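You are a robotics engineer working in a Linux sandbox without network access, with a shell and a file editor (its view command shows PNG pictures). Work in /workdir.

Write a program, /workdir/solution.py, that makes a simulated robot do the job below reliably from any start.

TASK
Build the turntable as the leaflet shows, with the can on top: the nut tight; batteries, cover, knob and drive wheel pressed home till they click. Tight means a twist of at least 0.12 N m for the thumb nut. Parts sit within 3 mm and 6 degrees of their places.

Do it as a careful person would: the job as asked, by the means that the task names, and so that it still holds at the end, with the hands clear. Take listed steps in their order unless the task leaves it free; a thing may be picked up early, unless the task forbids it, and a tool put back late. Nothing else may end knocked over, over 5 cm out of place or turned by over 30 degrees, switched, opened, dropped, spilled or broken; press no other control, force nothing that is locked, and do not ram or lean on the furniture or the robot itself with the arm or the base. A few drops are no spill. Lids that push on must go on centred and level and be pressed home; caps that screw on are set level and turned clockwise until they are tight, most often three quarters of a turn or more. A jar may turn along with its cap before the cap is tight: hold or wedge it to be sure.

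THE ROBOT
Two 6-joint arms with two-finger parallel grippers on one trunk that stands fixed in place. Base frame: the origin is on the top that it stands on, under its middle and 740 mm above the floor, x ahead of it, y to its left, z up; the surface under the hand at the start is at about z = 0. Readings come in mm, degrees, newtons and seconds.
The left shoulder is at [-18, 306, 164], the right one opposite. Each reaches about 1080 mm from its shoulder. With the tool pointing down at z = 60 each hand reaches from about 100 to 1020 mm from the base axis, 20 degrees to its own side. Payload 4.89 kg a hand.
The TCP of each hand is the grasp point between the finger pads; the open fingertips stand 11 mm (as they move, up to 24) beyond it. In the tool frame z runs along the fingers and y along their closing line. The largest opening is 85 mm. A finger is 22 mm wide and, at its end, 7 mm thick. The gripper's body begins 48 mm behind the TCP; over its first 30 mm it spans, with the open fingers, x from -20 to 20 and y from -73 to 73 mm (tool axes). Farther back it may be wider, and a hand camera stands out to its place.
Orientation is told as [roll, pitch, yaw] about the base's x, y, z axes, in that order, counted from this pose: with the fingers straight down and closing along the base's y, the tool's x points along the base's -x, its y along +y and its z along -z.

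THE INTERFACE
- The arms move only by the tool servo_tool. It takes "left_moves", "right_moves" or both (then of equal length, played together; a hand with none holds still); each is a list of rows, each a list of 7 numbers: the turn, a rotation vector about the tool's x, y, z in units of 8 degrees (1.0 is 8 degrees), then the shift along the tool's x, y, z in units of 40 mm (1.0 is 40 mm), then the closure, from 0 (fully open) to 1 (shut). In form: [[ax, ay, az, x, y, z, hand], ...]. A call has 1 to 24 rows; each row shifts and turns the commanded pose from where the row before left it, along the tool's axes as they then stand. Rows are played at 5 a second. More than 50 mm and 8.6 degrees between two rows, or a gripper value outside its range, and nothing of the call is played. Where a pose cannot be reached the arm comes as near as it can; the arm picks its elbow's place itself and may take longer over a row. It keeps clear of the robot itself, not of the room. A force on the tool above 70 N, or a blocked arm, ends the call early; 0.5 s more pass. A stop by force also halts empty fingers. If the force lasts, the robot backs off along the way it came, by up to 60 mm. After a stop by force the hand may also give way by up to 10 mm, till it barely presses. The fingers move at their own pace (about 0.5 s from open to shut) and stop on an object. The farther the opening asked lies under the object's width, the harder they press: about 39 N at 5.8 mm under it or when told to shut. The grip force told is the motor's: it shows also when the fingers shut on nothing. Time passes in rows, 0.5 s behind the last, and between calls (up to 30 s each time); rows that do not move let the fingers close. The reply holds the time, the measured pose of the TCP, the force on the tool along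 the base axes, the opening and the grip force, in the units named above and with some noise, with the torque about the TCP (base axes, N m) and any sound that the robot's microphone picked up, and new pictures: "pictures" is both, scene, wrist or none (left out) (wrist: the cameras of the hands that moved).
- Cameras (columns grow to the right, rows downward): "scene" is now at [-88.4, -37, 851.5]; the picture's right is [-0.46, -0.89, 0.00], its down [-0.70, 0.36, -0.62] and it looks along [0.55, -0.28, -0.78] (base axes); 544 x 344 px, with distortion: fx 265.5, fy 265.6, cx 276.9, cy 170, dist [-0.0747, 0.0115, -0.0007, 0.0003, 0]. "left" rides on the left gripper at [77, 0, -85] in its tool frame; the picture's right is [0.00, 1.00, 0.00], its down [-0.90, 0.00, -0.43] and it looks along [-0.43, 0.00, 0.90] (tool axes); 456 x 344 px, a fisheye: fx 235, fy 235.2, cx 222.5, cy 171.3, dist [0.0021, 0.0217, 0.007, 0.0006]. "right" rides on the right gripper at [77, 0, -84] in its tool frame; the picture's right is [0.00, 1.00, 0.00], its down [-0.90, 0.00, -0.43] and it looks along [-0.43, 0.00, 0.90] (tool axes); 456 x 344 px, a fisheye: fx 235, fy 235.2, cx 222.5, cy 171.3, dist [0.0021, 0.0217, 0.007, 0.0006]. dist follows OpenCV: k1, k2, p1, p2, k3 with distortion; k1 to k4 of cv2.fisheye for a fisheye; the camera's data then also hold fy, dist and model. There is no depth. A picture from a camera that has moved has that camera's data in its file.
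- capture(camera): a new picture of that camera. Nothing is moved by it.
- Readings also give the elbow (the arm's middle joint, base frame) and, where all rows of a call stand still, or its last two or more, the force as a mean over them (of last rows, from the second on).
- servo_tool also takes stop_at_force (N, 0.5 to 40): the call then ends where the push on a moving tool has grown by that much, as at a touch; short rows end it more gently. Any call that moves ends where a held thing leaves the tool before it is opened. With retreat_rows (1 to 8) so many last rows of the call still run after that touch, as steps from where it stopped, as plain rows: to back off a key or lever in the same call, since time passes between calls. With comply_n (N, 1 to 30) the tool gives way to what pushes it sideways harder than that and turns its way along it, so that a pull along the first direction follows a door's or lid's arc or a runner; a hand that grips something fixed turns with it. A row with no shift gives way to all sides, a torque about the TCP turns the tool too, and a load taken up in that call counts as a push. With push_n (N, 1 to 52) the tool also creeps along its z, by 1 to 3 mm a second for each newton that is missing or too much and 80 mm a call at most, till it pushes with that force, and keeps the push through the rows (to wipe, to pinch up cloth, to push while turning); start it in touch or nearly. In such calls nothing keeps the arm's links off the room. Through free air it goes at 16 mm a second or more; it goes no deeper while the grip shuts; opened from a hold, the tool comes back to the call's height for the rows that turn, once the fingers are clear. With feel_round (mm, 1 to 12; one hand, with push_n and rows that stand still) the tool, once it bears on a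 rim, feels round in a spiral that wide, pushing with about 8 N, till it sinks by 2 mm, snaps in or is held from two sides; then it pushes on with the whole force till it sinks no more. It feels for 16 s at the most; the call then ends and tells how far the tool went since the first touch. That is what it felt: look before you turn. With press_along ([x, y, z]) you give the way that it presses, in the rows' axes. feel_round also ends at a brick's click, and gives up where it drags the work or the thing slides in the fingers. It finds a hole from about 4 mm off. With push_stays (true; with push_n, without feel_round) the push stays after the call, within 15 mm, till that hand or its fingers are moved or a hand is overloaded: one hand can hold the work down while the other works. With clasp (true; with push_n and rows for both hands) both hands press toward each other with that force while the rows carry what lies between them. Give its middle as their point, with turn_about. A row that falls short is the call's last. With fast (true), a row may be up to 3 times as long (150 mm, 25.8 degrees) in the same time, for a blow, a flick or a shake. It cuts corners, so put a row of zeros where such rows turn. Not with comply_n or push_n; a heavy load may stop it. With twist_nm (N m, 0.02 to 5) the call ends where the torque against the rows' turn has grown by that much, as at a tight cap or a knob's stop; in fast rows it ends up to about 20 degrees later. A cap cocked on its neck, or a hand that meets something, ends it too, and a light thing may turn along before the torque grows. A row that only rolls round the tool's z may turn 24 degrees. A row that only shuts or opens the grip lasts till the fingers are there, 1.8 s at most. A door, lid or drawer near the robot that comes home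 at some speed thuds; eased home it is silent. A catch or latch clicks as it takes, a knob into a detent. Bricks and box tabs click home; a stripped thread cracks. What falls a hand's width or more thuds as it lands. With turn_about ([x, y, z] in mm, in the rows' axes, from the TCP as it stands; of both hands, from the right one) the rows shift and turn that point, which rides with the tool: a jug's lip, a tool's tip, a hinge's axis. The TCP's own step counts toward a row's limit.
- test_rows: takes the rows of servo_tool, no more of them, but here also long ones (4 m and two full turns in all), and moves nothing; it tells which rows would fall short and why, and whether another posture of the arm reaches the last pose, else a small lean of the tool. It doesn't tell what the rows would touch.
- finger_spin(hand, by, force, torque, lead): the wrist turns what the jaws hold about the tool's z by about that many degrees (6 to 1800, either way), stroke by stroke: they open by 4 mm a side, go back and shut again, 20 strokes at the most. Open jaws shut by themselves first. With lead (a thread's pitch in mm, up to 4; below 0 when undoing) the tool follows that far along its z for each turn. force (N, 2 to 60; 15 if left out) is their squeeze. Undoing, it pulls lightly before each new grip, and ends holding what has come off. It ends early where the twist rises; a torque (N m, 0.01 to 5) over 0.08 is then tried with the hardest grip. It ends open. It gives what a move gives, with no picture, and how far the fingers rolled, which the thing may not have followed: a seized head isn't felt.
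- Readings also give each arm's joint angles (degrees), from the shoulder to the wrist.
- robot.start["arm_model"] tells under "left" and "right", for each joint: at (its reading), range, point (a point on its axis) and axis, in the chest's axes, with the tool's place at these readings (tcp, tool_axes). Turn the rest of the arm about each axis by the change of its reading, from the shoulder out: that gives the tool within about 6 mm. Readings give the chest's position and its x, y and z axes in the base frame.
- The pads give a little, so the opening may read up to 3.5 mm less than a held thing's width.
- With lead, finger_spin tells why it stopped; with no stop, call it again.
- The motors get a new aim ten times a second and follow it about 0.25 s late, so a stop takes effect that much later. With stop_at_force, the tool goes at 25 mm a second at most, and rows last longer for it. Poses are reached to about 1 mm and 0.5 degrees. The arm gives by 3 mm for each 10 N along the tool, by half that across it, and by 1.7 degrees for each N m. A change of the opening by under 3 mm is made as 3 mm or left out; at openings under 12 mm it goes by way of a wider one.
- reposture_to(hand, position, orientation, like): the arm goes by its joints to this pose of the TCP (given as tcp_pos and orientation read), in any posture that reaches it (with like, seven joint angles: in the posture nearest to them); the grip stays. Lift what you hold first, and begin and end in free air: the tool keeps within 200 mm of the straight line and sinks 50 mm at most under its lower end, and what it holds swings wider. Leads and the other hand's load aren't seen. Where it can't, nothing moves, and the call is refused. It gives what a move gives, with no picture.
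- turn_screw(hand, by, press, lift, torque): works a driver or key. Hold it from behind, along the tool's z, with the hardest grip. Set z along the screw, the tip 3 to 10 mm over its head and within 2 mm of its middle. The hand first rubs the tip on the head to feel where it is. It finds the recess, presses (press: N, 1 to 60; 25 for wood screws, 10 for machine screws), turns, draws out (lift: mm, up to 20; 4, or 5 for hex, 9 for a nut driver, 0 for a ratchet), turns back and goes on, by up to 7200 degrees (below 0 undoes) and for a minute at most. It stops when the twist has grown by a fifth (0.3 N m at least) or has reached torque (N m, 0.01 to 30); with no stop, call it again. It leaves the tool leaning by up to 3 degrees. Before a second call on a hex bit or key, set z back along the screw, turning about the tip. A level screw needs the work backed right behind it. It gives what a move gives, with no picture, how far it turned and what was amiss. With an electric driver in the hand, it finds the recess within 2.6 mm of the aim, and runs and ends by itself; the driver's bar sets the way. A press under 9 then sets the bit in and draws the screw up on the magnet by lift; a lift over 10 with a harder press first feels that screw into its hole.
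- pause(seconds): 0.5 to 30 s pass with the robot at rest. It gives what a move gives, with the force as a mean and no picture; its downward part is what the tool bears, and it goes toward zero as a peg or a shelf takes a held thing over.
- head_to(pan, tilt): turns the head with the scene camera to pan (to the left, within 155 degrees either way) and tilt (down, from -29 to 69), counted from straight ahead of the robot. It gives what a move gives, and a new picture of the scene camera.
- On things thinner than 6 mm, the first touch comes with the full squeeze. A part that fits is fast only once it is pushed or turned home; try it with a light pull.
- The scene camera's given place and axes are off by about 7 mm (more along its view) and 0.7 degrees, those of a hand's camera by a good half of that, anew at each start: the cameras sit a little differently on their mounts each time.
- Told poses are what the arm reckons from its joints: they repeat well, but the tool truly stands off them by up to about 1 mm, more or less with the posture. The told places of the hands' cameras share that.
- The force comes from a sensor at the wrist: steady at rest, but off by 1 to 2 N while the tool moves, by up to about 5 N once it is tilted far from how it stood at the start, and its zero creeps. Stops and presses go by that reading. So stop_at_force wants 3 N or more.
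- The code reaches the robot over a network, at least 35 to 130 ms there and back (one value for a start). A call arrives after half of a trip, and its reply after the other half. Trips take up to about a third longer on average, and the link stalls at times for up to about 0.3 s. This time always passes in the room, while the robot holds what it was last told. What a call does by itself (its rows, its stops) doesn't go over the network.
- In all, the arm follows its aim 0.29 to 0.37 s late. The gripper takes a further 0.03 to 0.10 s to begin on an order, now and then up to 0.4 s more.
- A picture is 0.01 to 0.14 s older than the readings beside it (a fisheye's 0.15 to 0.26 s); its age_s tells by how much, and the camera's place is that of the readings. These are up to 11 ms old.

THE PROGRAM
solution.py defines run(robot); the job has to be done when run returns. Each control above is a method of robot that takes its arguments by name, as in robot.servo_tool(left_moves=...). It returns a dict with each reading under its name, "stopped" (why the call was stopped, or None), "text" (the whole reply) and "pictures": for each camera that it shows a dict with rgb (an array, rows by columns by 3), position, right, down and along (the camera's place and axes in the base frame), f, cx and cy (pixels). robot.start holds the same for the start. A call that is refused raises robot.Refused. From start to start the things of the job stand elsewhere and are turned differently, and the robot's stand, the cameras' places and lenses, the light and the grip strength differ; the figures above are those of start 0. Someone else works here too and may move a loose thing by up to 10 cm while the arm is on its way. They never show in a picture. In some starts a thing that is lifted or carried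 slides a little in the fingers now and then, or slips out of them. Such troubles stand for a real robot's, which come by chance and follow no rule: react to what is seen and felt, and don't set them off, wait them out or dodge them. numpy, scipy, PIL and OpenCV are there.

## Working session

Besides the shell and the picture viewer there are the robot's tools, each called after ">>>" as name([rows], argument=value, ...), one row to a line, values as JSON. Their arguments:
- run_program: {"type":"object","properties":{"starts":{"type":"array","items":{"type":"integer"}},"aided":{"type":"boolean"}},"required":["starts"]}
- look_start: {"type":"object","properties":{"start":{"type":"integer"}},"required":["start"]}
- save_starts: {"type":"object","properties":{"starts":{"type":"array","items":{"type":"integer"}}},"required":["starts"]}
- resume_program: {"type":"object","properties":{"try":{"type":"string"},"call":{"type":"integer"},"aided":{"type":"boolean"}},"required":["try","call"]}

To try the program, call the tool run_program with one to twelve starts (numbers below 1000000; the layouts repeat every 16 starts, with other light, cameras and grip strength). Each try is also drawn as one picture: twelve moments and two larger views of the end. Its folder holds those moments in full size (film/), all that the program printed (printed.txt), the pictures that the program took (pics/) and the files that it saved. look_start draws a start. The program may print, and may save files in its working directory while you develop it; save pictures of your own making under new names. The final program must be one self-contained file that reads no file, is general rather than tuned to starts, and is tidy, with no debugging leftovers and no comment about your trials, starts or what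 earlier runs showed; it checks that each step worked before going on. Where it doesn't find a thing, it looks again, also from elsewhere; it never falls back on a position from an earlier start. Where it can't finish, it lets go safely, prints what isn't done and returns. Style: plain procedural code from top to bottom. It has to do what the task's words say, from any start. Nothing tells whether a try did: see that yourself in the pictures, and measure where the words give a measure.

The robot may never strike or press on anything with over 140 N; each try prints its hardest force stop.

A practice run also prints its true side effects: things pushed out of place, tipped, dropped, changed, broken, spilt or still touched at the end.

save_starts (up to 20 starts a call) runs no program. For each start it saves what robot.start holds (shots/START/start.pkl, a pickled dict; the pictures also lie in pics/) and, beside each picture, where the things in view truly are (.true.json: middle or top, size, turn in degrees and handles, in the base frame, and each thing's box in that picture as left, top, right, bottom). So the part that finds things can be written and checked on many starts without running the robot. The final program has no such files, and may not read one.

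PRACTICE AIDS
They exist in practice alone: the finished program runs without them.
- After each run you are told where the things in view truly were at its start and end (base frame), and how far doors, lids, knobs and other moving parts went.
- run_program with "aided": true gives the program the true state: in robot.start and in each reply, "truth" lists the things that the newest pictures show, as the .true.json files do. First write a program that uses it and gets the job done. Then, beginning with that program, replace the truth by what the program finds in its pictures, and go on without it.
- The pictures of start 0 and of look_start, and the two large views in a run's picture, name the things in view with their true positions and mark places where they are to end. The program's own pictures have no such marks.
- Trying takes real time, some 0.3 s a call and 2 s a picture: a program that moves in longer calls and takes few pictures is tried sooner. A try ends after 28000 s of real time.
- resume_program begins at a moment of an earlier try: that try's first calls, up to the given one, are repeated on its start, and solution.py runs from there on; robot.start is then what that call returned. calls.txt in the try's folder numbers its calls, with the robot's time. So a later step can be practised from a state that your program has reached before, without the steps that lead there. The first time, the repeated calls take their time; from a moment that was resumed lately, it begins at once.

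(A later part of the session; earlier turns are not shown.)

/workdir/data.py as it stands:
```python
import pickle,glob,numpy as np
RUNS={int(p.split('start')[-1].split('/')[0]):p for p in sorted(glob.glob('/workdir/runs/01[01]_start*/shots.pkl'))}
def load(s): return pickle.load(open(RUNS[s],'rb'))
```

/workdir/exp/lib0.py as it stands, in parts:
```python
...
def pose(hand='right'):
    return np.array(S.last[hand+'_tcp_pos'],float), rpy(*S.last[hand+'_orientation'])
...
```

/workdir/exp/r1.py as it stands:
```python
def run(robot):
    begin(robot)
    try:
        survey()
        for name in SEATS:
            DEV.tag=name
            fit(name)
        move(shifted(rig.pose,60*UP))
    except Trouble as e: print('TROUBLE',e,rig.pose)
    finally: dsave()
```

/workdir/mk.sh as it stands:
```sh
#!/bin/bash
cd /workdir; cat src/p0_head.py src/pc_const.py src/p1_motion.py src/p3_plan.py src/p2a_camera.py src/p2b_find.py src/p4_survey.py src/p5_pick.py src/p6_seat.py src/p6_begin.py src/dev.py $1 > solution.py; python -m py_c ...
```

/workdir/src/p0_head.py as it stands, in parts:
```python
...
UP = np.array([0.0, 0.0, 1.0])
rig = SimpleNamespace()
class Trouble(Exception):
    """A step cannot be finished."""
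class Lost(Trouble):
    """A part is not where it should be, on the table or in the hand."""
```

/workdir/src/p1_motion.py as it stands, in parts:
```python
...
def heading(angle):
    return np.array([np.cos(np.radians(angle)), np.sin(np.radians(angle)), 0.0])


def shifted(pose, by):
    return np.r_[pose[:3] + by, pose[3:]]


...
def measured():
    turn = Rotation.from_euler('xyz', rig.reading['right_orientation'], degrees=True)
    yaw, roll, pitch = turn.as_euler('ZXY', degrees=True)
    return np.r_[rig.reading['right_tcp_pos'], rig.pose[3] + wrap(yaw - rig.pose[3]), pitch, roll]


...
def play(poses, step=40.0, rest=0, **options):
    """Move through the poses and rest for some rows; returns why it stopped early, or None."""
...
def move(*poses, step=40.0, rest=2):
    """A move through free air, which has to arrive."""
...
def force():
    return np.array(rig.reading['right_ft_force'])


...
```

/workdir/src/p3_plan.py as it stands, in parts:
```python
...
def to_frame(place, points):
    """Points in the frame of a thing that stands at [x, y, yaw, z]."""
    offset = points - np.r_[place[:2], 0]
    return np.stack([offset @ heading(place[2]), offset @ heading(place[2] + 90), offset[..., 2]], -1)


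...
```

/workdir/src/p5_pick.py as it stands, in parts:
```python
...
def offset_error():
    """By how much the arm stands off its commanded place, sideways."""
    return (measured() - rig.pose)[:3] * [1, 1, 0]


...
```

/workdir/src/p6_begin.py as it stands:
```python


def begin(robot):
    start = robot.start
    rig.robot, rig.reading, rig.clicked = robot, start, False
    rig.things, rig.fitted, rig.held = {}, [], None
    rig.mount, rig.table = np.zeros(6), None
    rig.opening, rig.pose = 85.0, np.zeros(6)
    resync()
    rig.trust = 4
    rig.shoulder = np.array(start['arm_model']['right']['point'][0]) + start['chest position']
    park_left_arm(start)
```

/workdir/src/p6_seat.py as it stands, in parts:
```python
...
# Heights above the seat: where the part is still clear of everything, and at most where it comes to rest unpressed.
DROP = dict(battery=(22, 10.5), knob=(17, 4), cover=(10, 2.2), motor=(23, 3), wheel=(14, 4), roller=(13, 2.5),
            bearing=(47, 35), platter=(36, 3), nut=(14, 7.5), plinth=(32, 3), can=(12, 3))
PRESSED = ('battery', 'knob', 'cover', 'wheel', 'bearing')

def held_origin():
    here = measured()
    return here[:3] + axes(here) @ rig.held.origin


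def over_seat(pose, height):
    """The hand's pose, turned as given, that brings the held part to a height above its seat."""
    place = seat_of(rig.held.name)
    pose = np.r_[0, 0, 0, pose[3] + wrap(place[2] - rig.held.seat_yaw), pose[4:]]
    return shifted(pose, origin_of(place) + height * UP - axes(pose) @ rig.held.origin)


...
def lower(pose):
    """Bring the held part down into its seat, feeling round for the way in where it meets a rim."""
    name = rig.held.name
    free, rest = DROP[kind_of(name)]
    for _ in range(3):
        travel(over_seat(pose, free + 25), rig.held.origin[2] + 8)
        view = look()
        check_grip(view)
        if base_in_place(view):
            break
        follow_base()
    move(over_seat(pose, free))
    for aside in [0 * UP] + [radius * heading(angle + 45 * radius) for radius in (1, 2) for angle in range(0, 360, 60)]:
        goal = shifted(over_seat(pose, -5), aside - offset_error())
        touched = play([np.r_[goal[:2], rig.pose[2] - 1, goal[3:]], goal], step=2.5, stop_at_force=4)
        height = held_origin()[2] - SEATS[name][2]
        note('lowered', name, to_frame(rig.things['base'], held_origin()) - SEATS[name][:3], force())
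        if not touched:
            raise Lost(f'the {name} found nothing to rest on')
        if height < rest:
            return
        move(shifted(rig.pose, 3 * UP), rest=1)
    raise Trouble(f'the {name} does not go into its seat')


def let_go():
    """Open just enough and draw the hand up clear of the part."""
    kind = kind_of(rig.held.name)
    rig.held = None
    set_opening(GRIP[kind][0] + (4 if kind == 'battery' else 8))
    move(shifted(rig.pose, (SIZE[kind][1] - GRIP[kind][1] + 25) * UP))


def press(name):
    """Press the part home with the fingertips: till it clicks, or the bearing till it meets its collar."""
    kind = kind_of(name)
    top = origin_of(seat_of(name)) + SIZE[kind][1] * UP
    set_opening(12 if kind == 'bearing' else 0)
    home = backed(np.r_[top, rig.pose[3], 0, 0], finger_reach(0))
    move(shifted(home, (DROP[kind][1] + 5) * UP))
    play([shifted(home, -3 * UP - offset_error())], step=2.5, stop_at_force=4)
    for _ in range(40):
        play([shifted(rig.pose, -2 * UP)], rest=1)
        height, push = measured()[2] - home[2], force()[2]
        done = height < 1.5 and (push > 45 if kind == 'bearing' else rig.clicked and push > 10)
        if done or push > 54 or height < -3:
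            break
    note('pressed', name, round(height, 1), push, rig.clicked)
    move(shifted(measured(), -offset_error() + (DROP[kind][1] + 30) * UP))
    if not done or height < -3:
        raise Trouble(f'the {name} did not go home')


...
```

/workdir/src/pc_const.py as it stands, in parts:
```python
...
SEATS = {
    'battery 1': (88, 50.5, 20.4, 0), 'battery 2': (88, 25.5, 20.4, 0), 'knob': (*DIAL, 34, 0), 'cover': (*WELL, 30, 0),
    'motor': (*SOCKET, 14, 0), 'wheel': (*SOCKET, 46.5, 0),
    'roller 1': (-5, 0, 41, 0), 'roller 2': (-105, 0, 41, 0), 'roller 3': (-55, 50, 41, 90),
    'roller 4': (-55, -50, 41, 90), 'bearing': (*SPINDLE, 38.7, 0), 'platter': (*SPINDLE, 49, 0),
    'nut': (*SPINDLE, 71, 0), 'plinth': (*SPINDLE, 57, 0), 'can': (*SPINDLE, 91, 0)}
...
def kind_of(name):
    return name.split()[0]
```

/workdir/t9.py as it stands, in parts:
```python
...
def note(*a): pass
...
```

```bash
cd /workdir && ls runs v exp && cat runs/016*/log.txt | tail -50 && cat runs/013*/log.txt | tail -60; cat sh2.py lib.py
```

```text
exp:
d1.py
d2.py
d3.py
d4.py
e1.py
e2.py
e3.py
e4.py
e5.py
e6.py
e7.py
lib0.py
lib1.py
r1.py

runs:
002_start1
003_start0
004_start0
005_start0
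006_start0
007_start0
008_start0
009_start0
010_start14
010_start6
011_start1
011_start2
011_start3
011_start4
011_start5
011_start7
011_start8
011_start9
012_start3
013_start3
014_start3
015_start3
016_start3

v:
a.png
b.png
m_left.png
m_right.png
m_scene.png
[15] base 0.9 [-0.2  1.  -0.2]
[15] lowered battery 1 [ 0.2 -0.1  7.2] [-0.3 -0.4  0.2]
[15] SOUND {'heard': 'snap'}
[15] pressed battery 1 0.2 11.1 True
[17] sight battery 2 0.85 0.68 [-0.7  0.9 -0.9  0. ]
[18] sight battery 2 0.84 0.66 [ 0.2 -0.2 -0.3  0. ]
[18] grip battery 2 14.1 21.2 [-0.6  0.  -0.  -0.1  0.1  0.1] [-0.2 -0.7  0.5]
[19] in hand 0.36 0.12000000000001745
[20] slide 0.36 [ 0.   0.  -0.2]
[20] base 1.0 [2.9 0.9 0.6]
[20] lowered battery 2 [ 0.2 -0.6  8.6] [ 0.6 -0.9  1. ]
[20] SOUND {'heard': 'snap'}
[20] pressed battery 2 0.1 10.4 True
[22] sight knob 0.95 0.71 [-0.6 -0.3  0.   0. ]
[23] sight knob 0.92 0.7 [ 0.5 -0.1  0.   0. ]
[23] grip knob 23.7 18.8 [-0.2  0.2 -0.1 -0.1  0.1  0. ] [ 0.  -0.3  0.7]
[24] in hand 0.4 0.7200000000000065
[25] slide 0.38 [0.  0.  0.5]
[25] base 1.0 [1.2 2.3 0.5]
[25] lowered knob [0.7 0.3 1.5] [-0.2 -0.8  1.5]
[25] SOUND {'heard': 'snap'}
[25] pressed knob 0.1 15.5 True
[27] sight cover 0.86 0.56 [ 1.8  1.8 -1.   0. ]
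[28] sight cover 0.74 0.44 [ 0.2 -0.2 -0.3  0. ]
[28] grip cover 12.0 21.8 [ 0.1 -0.8 -0.2  0.2  0.  -0.1] [0.1 0.  0.4]
[29] in hand 0.37 -0.14999999999999725
[30] slide 0.36 [ 0.   0.  -0.6]
[30] base 0.98 [-1.  -1.7  0.4]
[30] lowered cover [0.  0.2 0.8] [ 0.3 -0.3  1.2]
[30] SOUND {'heard': 'snap'}
[30] pressed cover 0.2 25.9 True
[32] sight motor 0.78 0.5 [ 0.3 -0.6  0.   0. ]
[33] sight motor 0.79 0.44 [0.  0.1 0.  0. ]
[33] grip motor 24.3 19.1 [ 0.  -0.  -1.  -0.  -0.1  0.2] [ 0.5 -0.1 -0.1]
[34] in hand 0.38 -0.3600000000000424
[35] slide 0.36 [ 0.   0.  -0.8]
[35] base 1.0 [-2.1 -3.5  0.1]
[35] lowered motor [-0.3  0.5 16.1] [ 1.   0.  -1.5]
[35] lowered motor [-0.2  1.  10.1] [ 0.3 -0.6 -2. ]
[35] lowered motor [-0.3  0.6 12.1] [ 1.  -1.1 -2.2]
[35] lowered motor [-0.3  0.  13.5] [ 1.3  0.9 -2.2]
[35] lowered motor [-0.6 -0.6 16.1] [0.3 0.9 0.3]
[35] lowered motor [ 1.  -0.4 17.7] [ 0.2 -0.2  0.1]
[35] lowered motor [ 0.1  0.9 16.6] [0.1 0.  1.2]
[35] lowered motor [-1.5 -0.2 14.7] [ 0.4 -0.5 -1.8]
[35] lowered motor [-1.7 -1.1 15.2] [ 2.  -0.8 -1.2]
[35] lowered motor [ 0.  -1.3 16.9] [ 0.3  0.1 -0.3]
[35] lowered motor [ 2.1 -0.9 17.2] [0.5 0.2 0.7]
[35] lowered motor [ 1.6  1.4 17.1] [ 0.4 -0.4  0.7]
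[35] lowered motor [-0.5  2.2 16.8] [-0.1 -1.3  0.5]
left_joint angles: [4.4, -21.6, 0.0, 103.9, 82.3, 90.0, 4.5]
left_elbow: [-97.1, 425.0, 559.0]
right_tcp_pos: [326.7, -416.4, 96.3]
right_orientation: [0.0, -0.2, -30.3]
right_ft_force: [-1.7, 0.4, 10.9]
right_torque: [0.14, 0.15, -0.06]
right_opening: 23.7
right_gripper_force: 19.3
right_joint angles: [-29.5, -29.6, 0.0, 149.5, 120.1, 90.0, 0.8]
right_elbow: [-118.9, -311.1, 534.0]
right joints allow a turn about the tool's z of: [170.0, -170.0]
chest position: [0.1, 0.1, 164.1]
chest axes: [[1.0, 0.0, 0.0001], [0.0, 1.0, -0.0001], [-0.0001, 0.0001, 1.0]]
head pan, tilt: [-28.8, 47.0]
[91] ease bearing at [-0.1 -0.1 70.4] F [ 3.2 -1.8  2.9] T [ 0.6  0.6 -0.3] open 23.7 
[92] open bearing at [-0.3 -0.6 69.9] F [ 0.5 -0.4  0.4] T [ 0.9  0.8 -0.1] open 32.1 
[94] sight platter 0.91 0.47 [ 3.8 -0.6  0.   0. ]
[95] sight platter 0.87 0.43 [0.3 0.6 0.  0. ]
[95] grip platter 35.7 25.7 [-0.   0.3 -0.2 -0.1  0.2  0. ] [-0.2 -0.4  1. ]
[96] in hand 0.39 -0.41999999999998283
[96] seat pose [ 326.6 -416.3   82.3  -30.2    0.     0. ]
[97] hand check 0.37 [ 0.   0.  -0.4]
[98] hand check 0.37 [0.  0.  0.2]
[98] base 0.5774647887323944 [-1.2  0.4  0.2]
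[98] entry platter at [ 0.4 -0.2 85.1] F [ 0.8 -0.5 -1.1] T [0.8 1.2 0.2] open 35.7 
[98] touch platter at [ 0.5 -0.3 80.9] F [ 0.6 -0.7  1.2] T [ 1.2  0.7 -0.1] open 35.7 stop
[98]  push platter at [ 0.6 -0.3 80.9] F [-0.4 -0.3  4. ] T [1.  0.7 0. ] open 35.7 
[98]  push platter at [ 0.6 -0.3 80.9] F [-1.1  0.1  6.9] T [ 1.2  1.3 -0.1] open 35.7 
[98]  push platter at [ 0.6 -0.3 80.9] F [-2.6  0.8 12.7] T [ 1.3  1.6 -0.2] open 35.7 
[98] time: 487.2
left_tcp_pos: [380.4, 260.7, 369.7]
left_orientation: [0.0, 0.0, 0.0]
left_ft_force: [0.3, -0.9, 0.0]
left_torque: [0.14, 0.06, -0.01]
left_opening: 85.2
left_gripper_force: 0.0
left_joint angles: [4.4, -21.6, 0.0, 103.9, 82.3, 90.0, 4.5]
left_elbow: [-97.1, 425.0, 559.0]
right_tcp_pos: [326.1, -416.8, 114.5]
right_orientation: [0.0, -0.1, -29.9]
right_ft_force: [-2.6, 0.8, 12.7]
right_torque: [0.13, 0.16, -0.02]
right_opening: 35.7
right_gripper_force: 25.7
right_joint angles: [-29.6, -31.9, 0.0, 147.4, 115.7, 90.0, 0.3]
right_elbow: [-132.0, -302.8, 524.9]
right joints allow a turn about the tool's z of: [170.0, -170.0]
chest position: [0.1, 0.1, 164.1]
chest axes: [[1.0, 0.0, 0.0001], [0.0, 1.0, -0.0002], [-0.0001, 0.0002, 1.0]]
head pan, tilt: [-28.8, 47.0]
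[98] ease platter at [ 0.6 -0.3 80.9] F [ 0.4 -0.8  1.3] T [ 1.   0.6 -0.2] open 35.7 
[99] open platter at [ 0.6 -0.3 80.8] F [ 0.5 -0.7  0.9] T [ 1.   0.6 -0.1] open 44.4 
[101] sight nut 0.92 0.67 [ 0.3 -1.2  0.   0. ]
[102] sight nut 0.89 0.68 [0.3 0.2 0.  0. ]
[102] grip nut 24.9 19.6 [-0.3 -0.7 -0.8  0.1  0.3 -0. ] [ 0.6 -0.5  0.6]
[103] in hand 0.44 0.0
[103] seat pose [ 326.4 -416.3   97.1  -30.1    0.     0. ]
[104] hand check 0.44 [0. 0. 0.]
[105] hand check 0.43 [ 0.   0.  -0.2]
[105] base 0.7384615384615385 [-0.4 -2.6  0.1]
import pickle,sys,cv2,numpy as np
# sh2.py pkl out scale cols tags/indices...
d=pickle.load(open(sys.argv[1],'rb')); sc=float(sys.argv[3]); cols=int(sys.argv[4])
ims=[]
for n in sys.argv[5:]:
    S=[(int(n),d[int(n)])] if n.lstrip('-').isdigit() else [(i,s) for i,s in enumerate(d) if s['tag'].startswith(n) or s['tag'].endswith(n)]
    for i,s in S:
        im=np.ascontiguousarray(s['pic']['rgb'][:,:,::-1])
        im=cv2.resize(im,None,fx=sc,fy=sc,interpolation=cv2.INTER_CUBIC)
        cv2.putText(im,'%d %s'%(i,s['tag']),(5,20),0,0.6,(0,255,255),2); ims.append(im)
while len(ims)%cols: ims.append(ims[0]*0)
cv2.imwrite(sys.argv[2],np.vstack([np.hstack(ims[i:i+cols]) for i in range(0,len(ims),cols)]))
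# offline access to the program's parts
import glob
for _f in ['p0_head','pc_const','p1_motion','p2a_camera','p2b_find','p3_plan']:
    try: _src=open('/workdir/src/%s.py'%_f).read()
    except FileNotFoundError: continue
    exec(compile(_src,'/workdir/src/%s.py'%_f,'exec'))
from data import RUNS,load
import pickle,time
TN={'turntable base':'base','speed knob':'knob','drive wheel':'wheel','thumb nut':'nut','ball bearing':'bearing','motor':'motor','plinth':'plinth','display can':'can','platter':'platter','battery cover':'cover','battery':'battery','roller':'roller','turntable leaflet':'leaflet','parts board':'tray'}
def reset():
    rig.mount=np.zeros(6); rig.table=None; rig.things={}; rig.fitted=[]; rig.shoulder=np.array([60,-420,164.])
def views_of(d): return [view_of(s['pic'],s['pose'],s['opening']) for s in d]
def truths(d):
    T={}
    for s in d:
        for t in s['truth'] or []:
            if t['name'] in TN:
                L=T.setdefault(TN[t['name']],[]); p=[*t['centre'][:2],t['yaw']]
                if p not in L: L.append(p)
    return {k:np.array(v) for k,v in T.items()}
def bgr(view,g=110): return np.ascontiguousarray(np.clip(view.rgb*g,0,255).astype(np.uint8)[:,:,::-1])
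def montage(ims,cols,path='/workdir/v/a.png'):
    ims=list(ims)
    while len(ims)%cols: ims.append(ims[0]*0)
    cv2.imwrite(path,np.vstack([np.hstack(ims[i:i+cols]) for i in range(0,len(ims),cols)]))
np.set_printoptions(precision=2,suppress=True,linewidth=200)
```

View /workdir/start0/pics/000_scene.png

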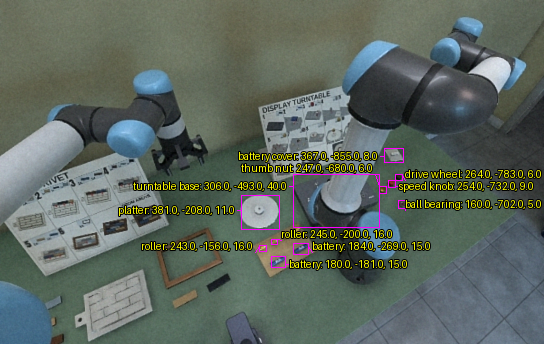

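```bash
cd /workdir && grep -h -E "motor|wheel|roller 1" runs/013*/log.txt runs/014*/log.txt runs/015*/log.txt | cut -c1-150; python sh2.py runs/016_start3/shots.pkl v/a.png 1.6 2 32 33 34 35; ls pics | head -30; ls runs/016_start3
```

```text
[11] [ 1.6  0.4  0.  -0.   0.2 -0.4] {'base': array([ 339.7, -469.4,  -75.2]), 'leaflet': array([ 546., -564.,  -79.]), 'can': array([ 462., -784.,   
[44] sight motor 0.79 0.5 [-1.8  1.5  0.   0. ]
[45] sight motor 0.82 0.44 [ 0.6 -0.   0.   0. ]
[45] grip motor 24.3 18.2 [ 0.1 -0.9 -0.2 -0.2 -0.1 -0.1] [ 0.  -0.7  1.3]
[48] entry motor at [-0.1 -0.1 38.2] F [ 0.5 -0.2  0.6] T [0.2 0.6 0.1] open 24.3 
[48] touch motor at [ 0.5  0.6 13.8] F [ 1.6 -0.6  2. ] T [0.2 1.1 0. ] open 24.3 stop
[48]  push motor at [ 0.5  0.6 13.8] F [0.1 0.1 4.4] T [0.1 0.8 0.2] open 24.3 
[48]  push motor at [ 0.5  0.6 13.8] F [-1.3  1.  10.3] T [ 0.8 -0.2 -0.1] open 24.3 
[48] ease motor at [ 0.1  0.2 13.8] F [ 0.6 -0.3  1.7] T [0.5 0.5 0. ] open 24.3 
[49] open motor at [-0.   0.2 13.8] F [ 0.6 -0.5  1. ] T [0.8 0.7 0. ] open 33.6 
[51] sight wheel 0.78 0.69 [-0.6 -0.3  0.   0. ]
[52] sight wheel 0.67 0.66 [ 0.3 -0.3  0.   0. ]
[52] grip wheel 23.7 19.3 [-0.3 -0.1 -0.  -0.2  0.   0. ] [ 0.7 -0.2  0.8]
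[55] entry wheel at [ 0.2 -0.1 66.1] F [ 0.4 -0.6  0.7] T [ 0.9  0.5 -0.1] open 23.7 
[55] touch wheel at [ 0.2  0.6 48.2] F [ 0.5 -0.4  1.4] T [0.7 0.5 0. ] open 23.7 stop
[55]  push wheel at [ 0.3  0.7 48.2] F [ 0.  -0.1  3.6] T [0.6 0.4 0. ] open 23.7 
[55]  push wheel at [ 0.4  0.8 48. ] F [-1.1  0.6  8.9] T [1.  0.9 0. ] open 23.7 
[55]  push wheel at [ 0.5  1.  48. ] F [-1.7  1.2 11.8] T [0.7 0.9 0.1] open 23.7 
[55]  push wheel at [-0.   0.8 46.7] F [-0.8  0.5 14.6] T [ 0.9  0.6 -0.1] open 23.7 
[55]  push wheel at [ 0.5  1.2 46. ] F [-1.6  0.5 15.4] T [ 1.3  0.7 -0.2] open 23.7 
[55] ease wheel at [-0.3  0.4 45.9] F [ 1.6 -0.9  0.8] T [ 0.5 -0.2  0.1] open 23.7 
[56] open wheel at [-0.3  0.4 45.8] F [ 0.3 -0.6  0.4] T [1.  0.4 0.1] open 32.1 
[57] tip wheel at [ 0.7 -0.3 58. ] F [ 0.  -0.4  1.1] T [ 0.8  0.  -0.2] open 0.0 stop
[57]  press wheel at [ 0.7 -0.2 57.9] F [-0.5 -0.2  3.4] T [ 0.8  0.  -0.2] open 0.0 
[57]  press wheel at [ 0.9 -0.1 57.7] F [-1.2  0.2  8.6] T [ 1.1  0.7 -0.2] open 0.0 
[57]  press wheel at [ 1.   0.5 57.6] F [-1.9  0.3 11.8] T [ 1.6  0.8 -0.2] open 0.0 
[57]  press wheel at [ 0.9  0.5 57.5] F [-1.6  0.2 16.9] T [ 1.2  0.4 -0.3] open 0.0 
[57]  press wheel at [ 1.1  0.6 57.4] F [-1.7  0.2 19.6] T [ 1.4  0.7 -0.2] open 0.0 
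[57]  press wheel at [ 1.2  0.7 57.4] F [-2.1  0.5 22.4] T [ 1.5  1.  -0.1] open 0.0 
[57]  press wheel at [ 1.4  1.  57.3] F [-3.2  0.8 28. ] T [ 2.2  1.4 -0.2] open 0.0 
[57]  press wheel at [ 1.6  0.9 57.3] F [-3.6  1.4 30.9] T [ 1.9  2.  -0.1] open 0.0 
[57]  press wheel at [ 1.6  0.9 57.2] F [-3.5  1.1 36. ] T [ 1.9  1.6 -0.1] open 0.0 
[57]  press wheel at [ 1.7  0.8 57.2] F [-3.7  1.1 38.7] T [2.2 2.  0. ] open 0.0 
[57]  press wheel at [ 1.7  0.9 57.1] F [-5.   1.9 44.3] T [ 2.3  2.2 -0.2] open 0.0 
[57]  press wheel at [ 1.7  0.9 57.1] F [-5.6  2.  47.2] T [ 2.9  2.6 -0.2] open 0.0 
[57]  press wheel at [ 1.8  1.  57. ] F [-6.8  2.7 52.7] T [ 3.   3.  -0.1] open 0.0 
[59] sight roller 1 0.89 0.65 [ 0.1 -0.8 12.3  0. ]
[60] sight roller 1 0.82 0.64 [-0.5  0.3  1.9  0. ]
[60] grip roller 1 15.9 18.8 [ 0.9  0.2 -0.2 -0.1  0.1  0.1] [ 0.5 -0.3  1.2]
[63] entry roller 1 at [-0.2 -0.3 54.6] F [ 0.  -0.4  0.3] T [0.4 0.  0. ] open 15.9 
[63] touch roller 1 at [ 0.  0. 41.] F [ 0.7 -0.6  0.6] T [0.9 1.1 0.1] open 15.9 stop
[63]  push roller 1 at [ 0.   0.  40.9] F [-0.1 -0.1  3.3] T [1.  1.2 0.2] open 15.9 
[63]  push roller 1 at [ 0.1  0.1 40.9] F [-1.7  1.1  9.2] T [1.  1.3 0.1] open 15.9 
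[63]  push roller 1 at [ 0.1  0.1 40.9] F [-2.3  1.7 12.5] T [ 1.1  1.8 -0.1] open 15.9 
[63] ease roller 1 at [ 0.1  0.1 40.9] F [-0.1  0.   3.4] T [1.  1.2 0. ] open 15.9 
[64] open roller 1 at [-0.   0.2 39.9] F [ 0.4 -0.4  0.4] T [0.6 0.8 0.1] open 24.0 
[12] sight roller 1 0.89 0.66 [-0.1 -0.8 10.9  0. ]
[13] sight roller 1 0.84 0.65 [-0.3  0.3  4.5  0. ]
[13] grip roller 1 15.9 18.8 [-0.5  0.4 -0.2  0.2  0.1  0.2] [-0.2 -0.9 -0.1]
[15] entry roller 1 at [-0.2 -0.  54.8] F [ 0.  -0.7  0.1] yaw -75.2 open 15.9 
[15] touch roller 1 at [ 0.   0.1 40.9] F [-0.2 -0.6  0.7] yaw -75.2 open 15.9 stop
[16] open roller 1 at [ 0.   0.1 40.9] F [-0.2 -0.7  0.3] yaw -75.2 open 24.0 
calls.txt
film
film.png
log.txt
pics
printed.txt
shots.pkl
solution.pyTraceback (most recent call last):
  File "/workdir/sh2.py", line 6, in <module>
    S=[(int(n),d[int(n)])] if n.lstrip('-').isdigit() else [(i,s) for i,s in enumerate(d) if s['tag'].startswith(n) or s['tag'].endswith(n)]
               ~^^^^^^^^
IndexError: list index out of range
```

View /workdir/v/a.png

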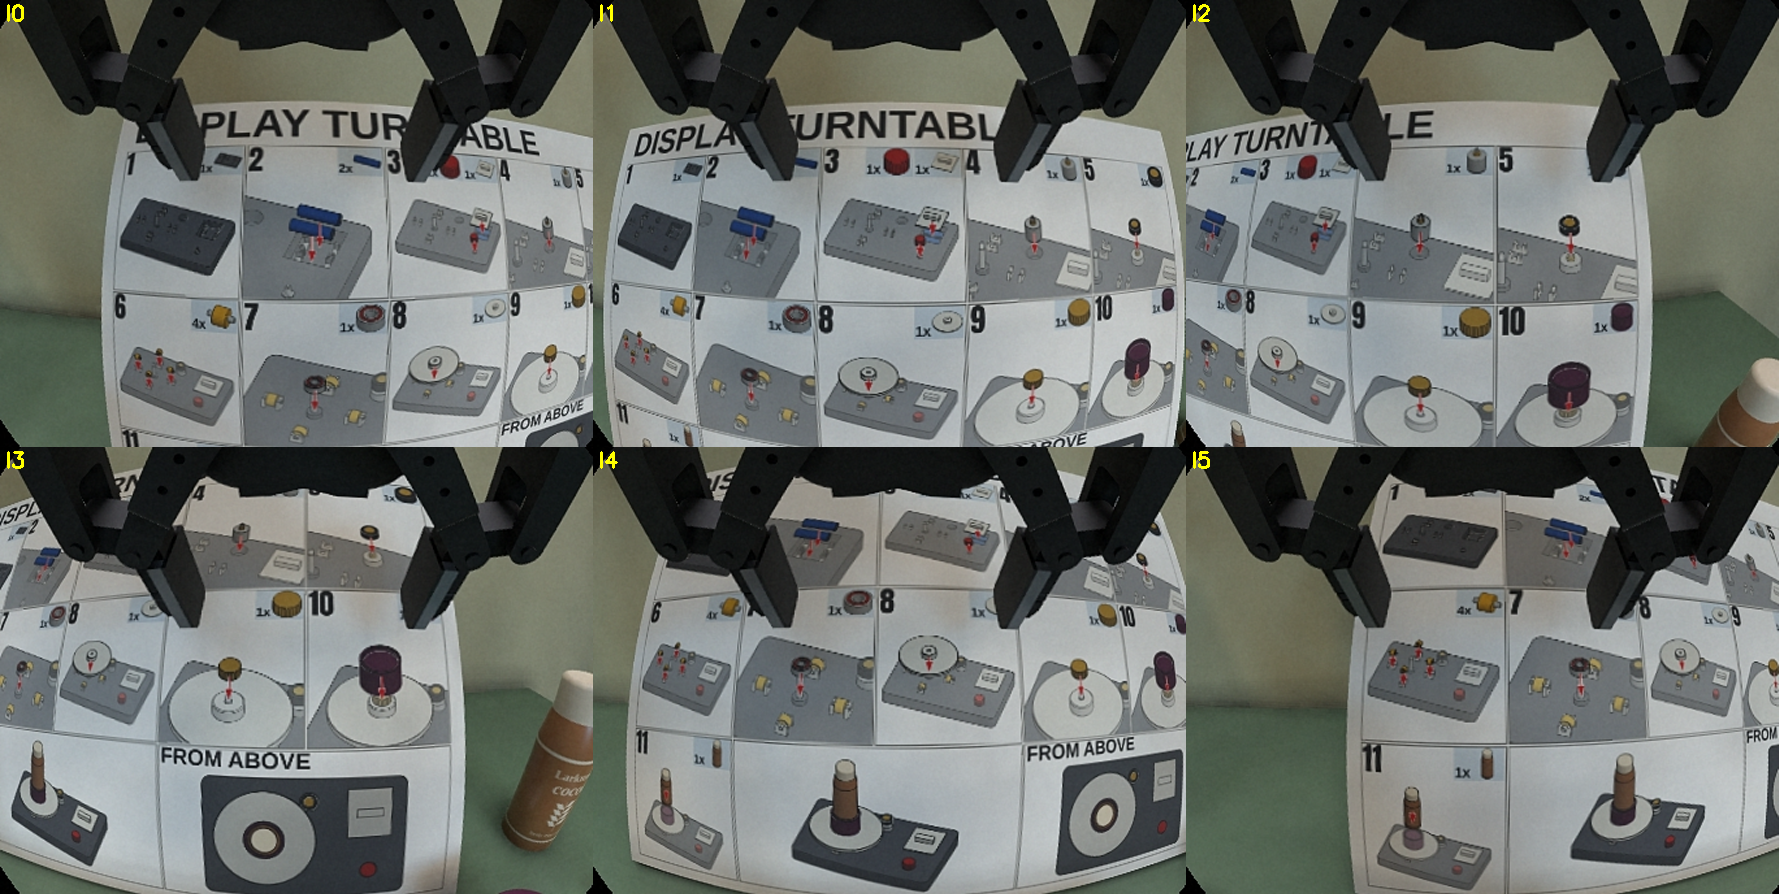

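```bash
cd /workdir && python sh2.py runs/016_start3/shots.pkl v/a.png 1.6 2 31 32 33 34; tail -45 runs/016_start3/calls.txt | cut -c1-220
```

```text
131 175.4 s servo_tool
132 176.5 s servo_tool
133 178.0 s servo_tool
134 179.5 s servo_tool
135 179.6 s capture
136 179.8 s test_rows
137 179.9 s test_rows
138 182.2 s servo_tool
139 182.2 s capture
140 183.8 s servo_tool
141 183.8 s capture
142 185.0 s servo_tool
143 187.3 s servo_tool
144 189.3 s servo_tool
145 189.3 s capture
146 190.7 s servo_tool
147 193.6 s servo_tool
148 193.6 s capture
149 195.0 s servo_tool
150 196.7 s servo_tool
151 197.8 s servo_tool
152 199.6 s servo_tool
153 200.7 s servo_tool
154 202.0 s servo_tool
155 203.1 s servo_tool
156 204.3 s servo_tool
157 205.4 s servo_tool
158 206.6 s servo_tool
159 207.7 s servo_tool
160 208.9 s servo_tool
161 209.9 s servo_tool
162 211.3 s servo_tool
163 212.4 s servo_tool
164 213.9 s servo_tool
165 215.0 s servo_tool
166 216.4 s servo_tool
167 217.5 s servo_tool
168 218.8 s servo_tool
169 219.9 s servo_tool
170 221.2 s servo_tool
171 222.3 s servo_tool
172 223.7 s servo_tool
173 224.8 s servo_tool
174 226.1 s servo_tool
175 227.2 s servo_tool
```

View /workdir/v/a.png

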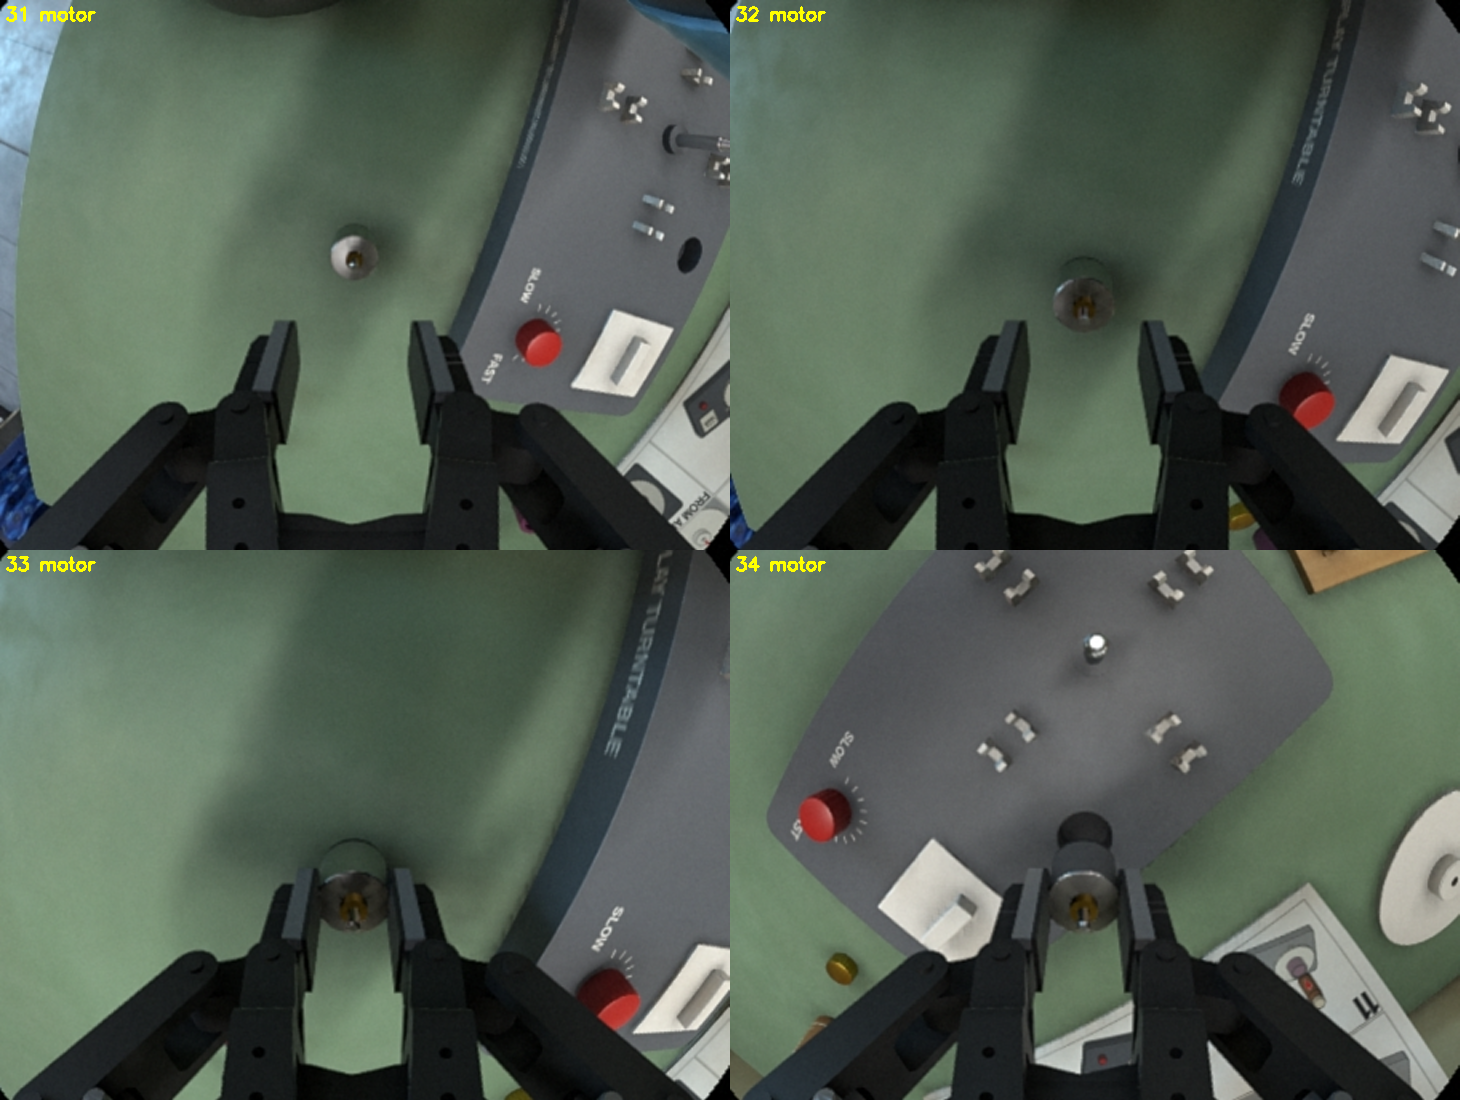

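```bash
cd /workdir && python - <<'E'
import re
s=open('src/p6_seat.py').read()
a=s.index("    move(over_seat(pose, free))\n"); b=s.index("def let_go")
s=s[:a]+'''    move(over_seat(pose, free))
    unloaded = force()
    for aside in [0 * UP] + [radius * heading(angle + 45 * radius) for radius in (1, 2) for angle in range(0, 360, 60)]:
        goal = shifted(over_seat(pose, -5), aside - offset_error())
        play([np.r_[goal[:2], rig.pose[2] - 1, goal[3:]], goal], step=2.5, stop_at_force=4)
        note('touched', name, to_frame(rig.things['base'], held_origin()) - SEATS[name][:3], force() - unloaded)
        if sink(unloaded) < rest:
            return
        move(shifted(measured(), 2.5 * UP), rest=1)
    raise Trouble(f'the {name} does not go into its seat')


def sink(unloaded):
    """Step down, giving way sideways, till the held part bears firmly; returns its height above the seat."""
    name = rig.held.name
    for _ in range(40):
        push = force() - unloaded
        height = held_origin()[2] - SEATS[name][2]
        note('  sink', name, to_frame(rig.things['base'], held_origin()) - SEATS[name][:3], push)
        if height < -4:
            break
        if push[2] > 5:
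            return height
        play([shifted(rig.pose, push * [0.15, 0.15, 0] - 1.0 * UP)], rest=2)
    raise Lost(f'the {name} found nothing to rest on')


'''+s[b:]
s=s.replace('''    kind = kind_of(rig.held.name)
    rig.held = None
''','''    kind = kind_of(rig.held.name)
    rig.held = None
    play([shifted(rig.pose, max(0.0, measured()[2] - rig.pose[2] - 0.4) * UP)])
''')
s=s.replace("motor=(23, 3)","motor=(23, 14)").replace("PRESSED = ('battery', 'knob', 'cover', 'wheel', 'bearing')","PRESSED = ('battery', 'knob', 'cover', 'motor', 'wheel', 'bearing')")
s=s.replace("(push > 45 if kind == 'bearing' else rig.clicked and push > 10)","(push > 45 if kind == 'bearing' else (rig.clicked or kind == 'motor') and push > 10)")
open('src/p6_seat.py','w').write(s)
E
./mk.sh exp/r1.py
```

```text
(no output)
```

>>> run_program(starts=[3])

```text
start 3: the program ran to its end; ended at 64 s after 37 calls; force stops 0; side effects: none; picture: runs/017_start3/film.png
truly, at the start (base frame, mm): turntable base middle [340.0, -469.0, 40.0], turned -75.0 degrees; motor middle [201.0, -580.0, 21.0], turned -179.0 degrees; roller middle [322.0, -131.0, 16.0], turned -91.0 degrees; roller middle [321.0, -175.0, 16.0], turned -91.0 degrees; roller middle [320.0, -219.0, 16.0], turned -91.0 degrees; roller middle [319.0, -263.0, 16.0], turned -91.0 degrees; ball bearing middle [199.0, -701.0, 5.0], turned -172.0 degrees; platter middle [578.0, -232.0, 11.0], turned -174.0 degrees; plinth middle [478.0, -702.0, 20.0], turned 178.0 degrees; display can middle [465.0, -785.0, 64.0], turned -68.0 degrees; battery middle [257.0, -151.0, 15.0], turned -91.0 degrees; battery middle [256.0, -239.0, 15.0], turned -91.0 degrees; battery cover middle [372.0, -822.0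, 8.0], turned -76.0 degrees; speed knob middle [288.0, -762.0, 9.0], turned -157.0 degrees; drive wheel middle [214.0, -746.0, 6.0], turned -170.0 degrees; thumb nut middle [408.0, -691.0, 6.0], turned -147.0 degrees
truly, at the end (base frame, mm): turntable base middle [340.0, -469.0, 40.0], turned -75.0 degrees; roller middle [322.0, -131.0, 16.0], turned -91.0 degrees; roller middle [321.0, -174.0, 16.0], turned -93.0 degrees; roller middle [320.0, -219.0, 16.0], turned -90.0 degrees; roller middle [319.0, -263.0, 16.0], turned -91.0 degrees; platter middle [578.0, -232.0, 11.0], turned -174.0 degrees; plinth middle [478.0, -702.0, 20.0], turned 178.0 degrees; display can middle [465.0, -785.0, 64.0], turned -68.0 degrees; battery middle [469.0, -172.0, 7.0], turned -75.0 degrees; battery middle [256.0, -239.0, 15.0], turned -91.0 degrees; thumb nut middle [408.0, -691.0, 6.0], turned -147.0 degrees; parts board middle [286.0, -196.0, 5.0], turned -91.0 degrees; long black tile middle [223.0, 18.0, 4.0], turned -81.0 degrees; trivet leaflet middle [569.0, 341.0, 133.0], turned -86.0 degrees; trivet frame middle [343.0, 84.0, 6.0], turned -86.0 degrees; trivet base middle [280.0, 336.0, 9.0], turned -86.0 degrees
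TROUBLE the battery 1 slipped out [ 365.3 -256.9   88.6  -85.4    0.1   -0.2]
```

```bash
cd /workdir && cat runs/017*/log.txt; tail -12 runs/017*/calls.txt; cat runs/017*/printed.txt
```

```text
[11] calibrate 0.9
[12] sight battery 1 0.86 0.68 [ 1.2  0.6 -1.   0. ]
[13] sight battery 1 0.81 0.64 [ 0.3 -0.   0.2  0. ]
[13] grip battery 1 14.1 23.2 [-0.4  0.4  0.1  0.3 -0.1 -0.1] [ 0.1 -0.6  0.3]
[14] in hand 0.37 0.0
[14] STOPPED stopped in row 5 (right hand): the held thing left the tool; the commanded pose is now the measured one
26 50.3 s test_rows
27 50.4 s test_rows
28 55.3 s servo_tool
29 55.3 s capture
30 56.9 s servo_tool
31 57.0 s capture
32 58.2 s servo_tool
33 59.9 s servo_tool
34 61.2 s servo_tool
35 61.3 s capture
36 62.6 s servo_tool
37 64.2 s servo_tool
TROUBLE the battery 1 slipped out [ 365.3 -256.9   88.6  -85.4    0.1   -0.2]
```

View /workdir/runs/017_start3/film.png

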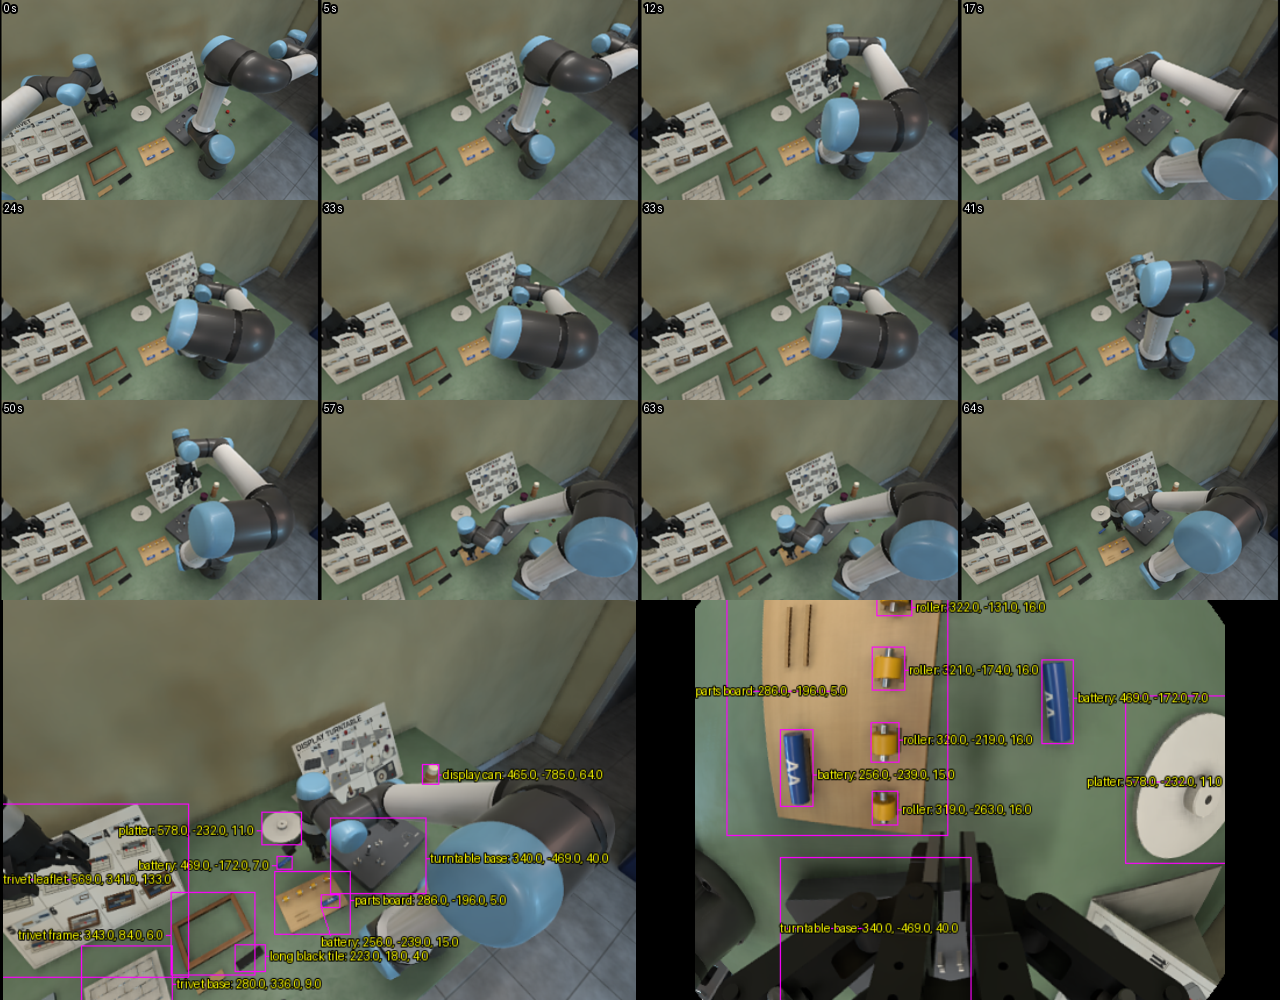

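>>> run_program(starts=[3])

```text
start 3: the program ran to its end; ended at 829 s after 529 calls; force stops 1, the hardest at 70 N; side effects: none; picture: runs/018_start3/film.png
truly, at the start (base frame, mm): turntable base middle [340.0, -469.0, 40.0], turned -75.0 degrees; motor middle [201.0, -580.0, 21.0], turned -179.0 degrees; roller middle [322.0, -131.0, 16.0], turned -91.0 degrees; roller middle [321.0, -175.0, 16.0], turned -91.0 degrees; roller middle [320.0, -219.0, 16.0], turned -91.0 degrees; roller middle [319.0, -263.0, 16.0], turned -91.0 degrees; ball bearing middle [199.0, -701.0, 5.0], turned -172.0 degrees; platter middle [578.0, -232.0, 11.0], turned -174.0 degrees; plinth middle [478.0, -702.0, 20.0], turned 178.0 degrees; display can middle [465.0, -785.0, 64.0], turned -68.0 degrees; battery middle [257.0, -151.0, 15.0], turned -91.0 degrees; battery middle [256.0, -239.0, 15.0], turned -91.0 degrees; battery cover middle [372.0, -822.0, 8.0], turned -76.0 degrees; speed knob middle [288.0, -762.0, 9.0], turned -157.0 degrees; drive wheel middle [214.0, -746.0, 6.0], turned -170.0 degrees; thumb nut middle [408.0, -691.0, 6.0], turned -147.0 degrees
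truly, at the end (base frame, mm): turntable base middle [321.0, -532.0, 40.0], turned -78.0 degrees; roller middle [320.0, -528.0, 41.0], turned 101.0 degrees; roller middle [300.0, -430.0, 41.0], turned 102.0 degrees; roller middle [261.0, -489.0, 41.0], turned -169.0 degrees; roller middle [359.0, -468.0, 41.0], turned -168.0 degrees; platter middle [310.0, -479.0, 60.0], turned 139.0 degrees; plinth middle [310.0, -478.0, 77.0], turned -173.0 degrees; display can middle [310.0, -479.0, 154.0], turned -56.0 degrees; battery middle [388.0, -608.0, 21.0], turned -79.0 degrees; battery middle [363.0, -613.0, 21.0], turned -79.0 degrees; battery cover middle [376.0, -611.0, 38.0], turned -78.0 degrees; speed knob middle [292.0, -628.0, 43.0], turned -145.0 degrees; thumb nut middle [310.0, -478.0, 78.0], turned -128.0 degrees; trivet leaflet middle [569.0, 341.0, 133.0], turned -86.0 degrees; trivet base middle [280.0, 336.0, 9.0], turned -86.0 degrees; trivet frame middle [343.0, 84.0, 6.0], turned -86.0 degrees
```

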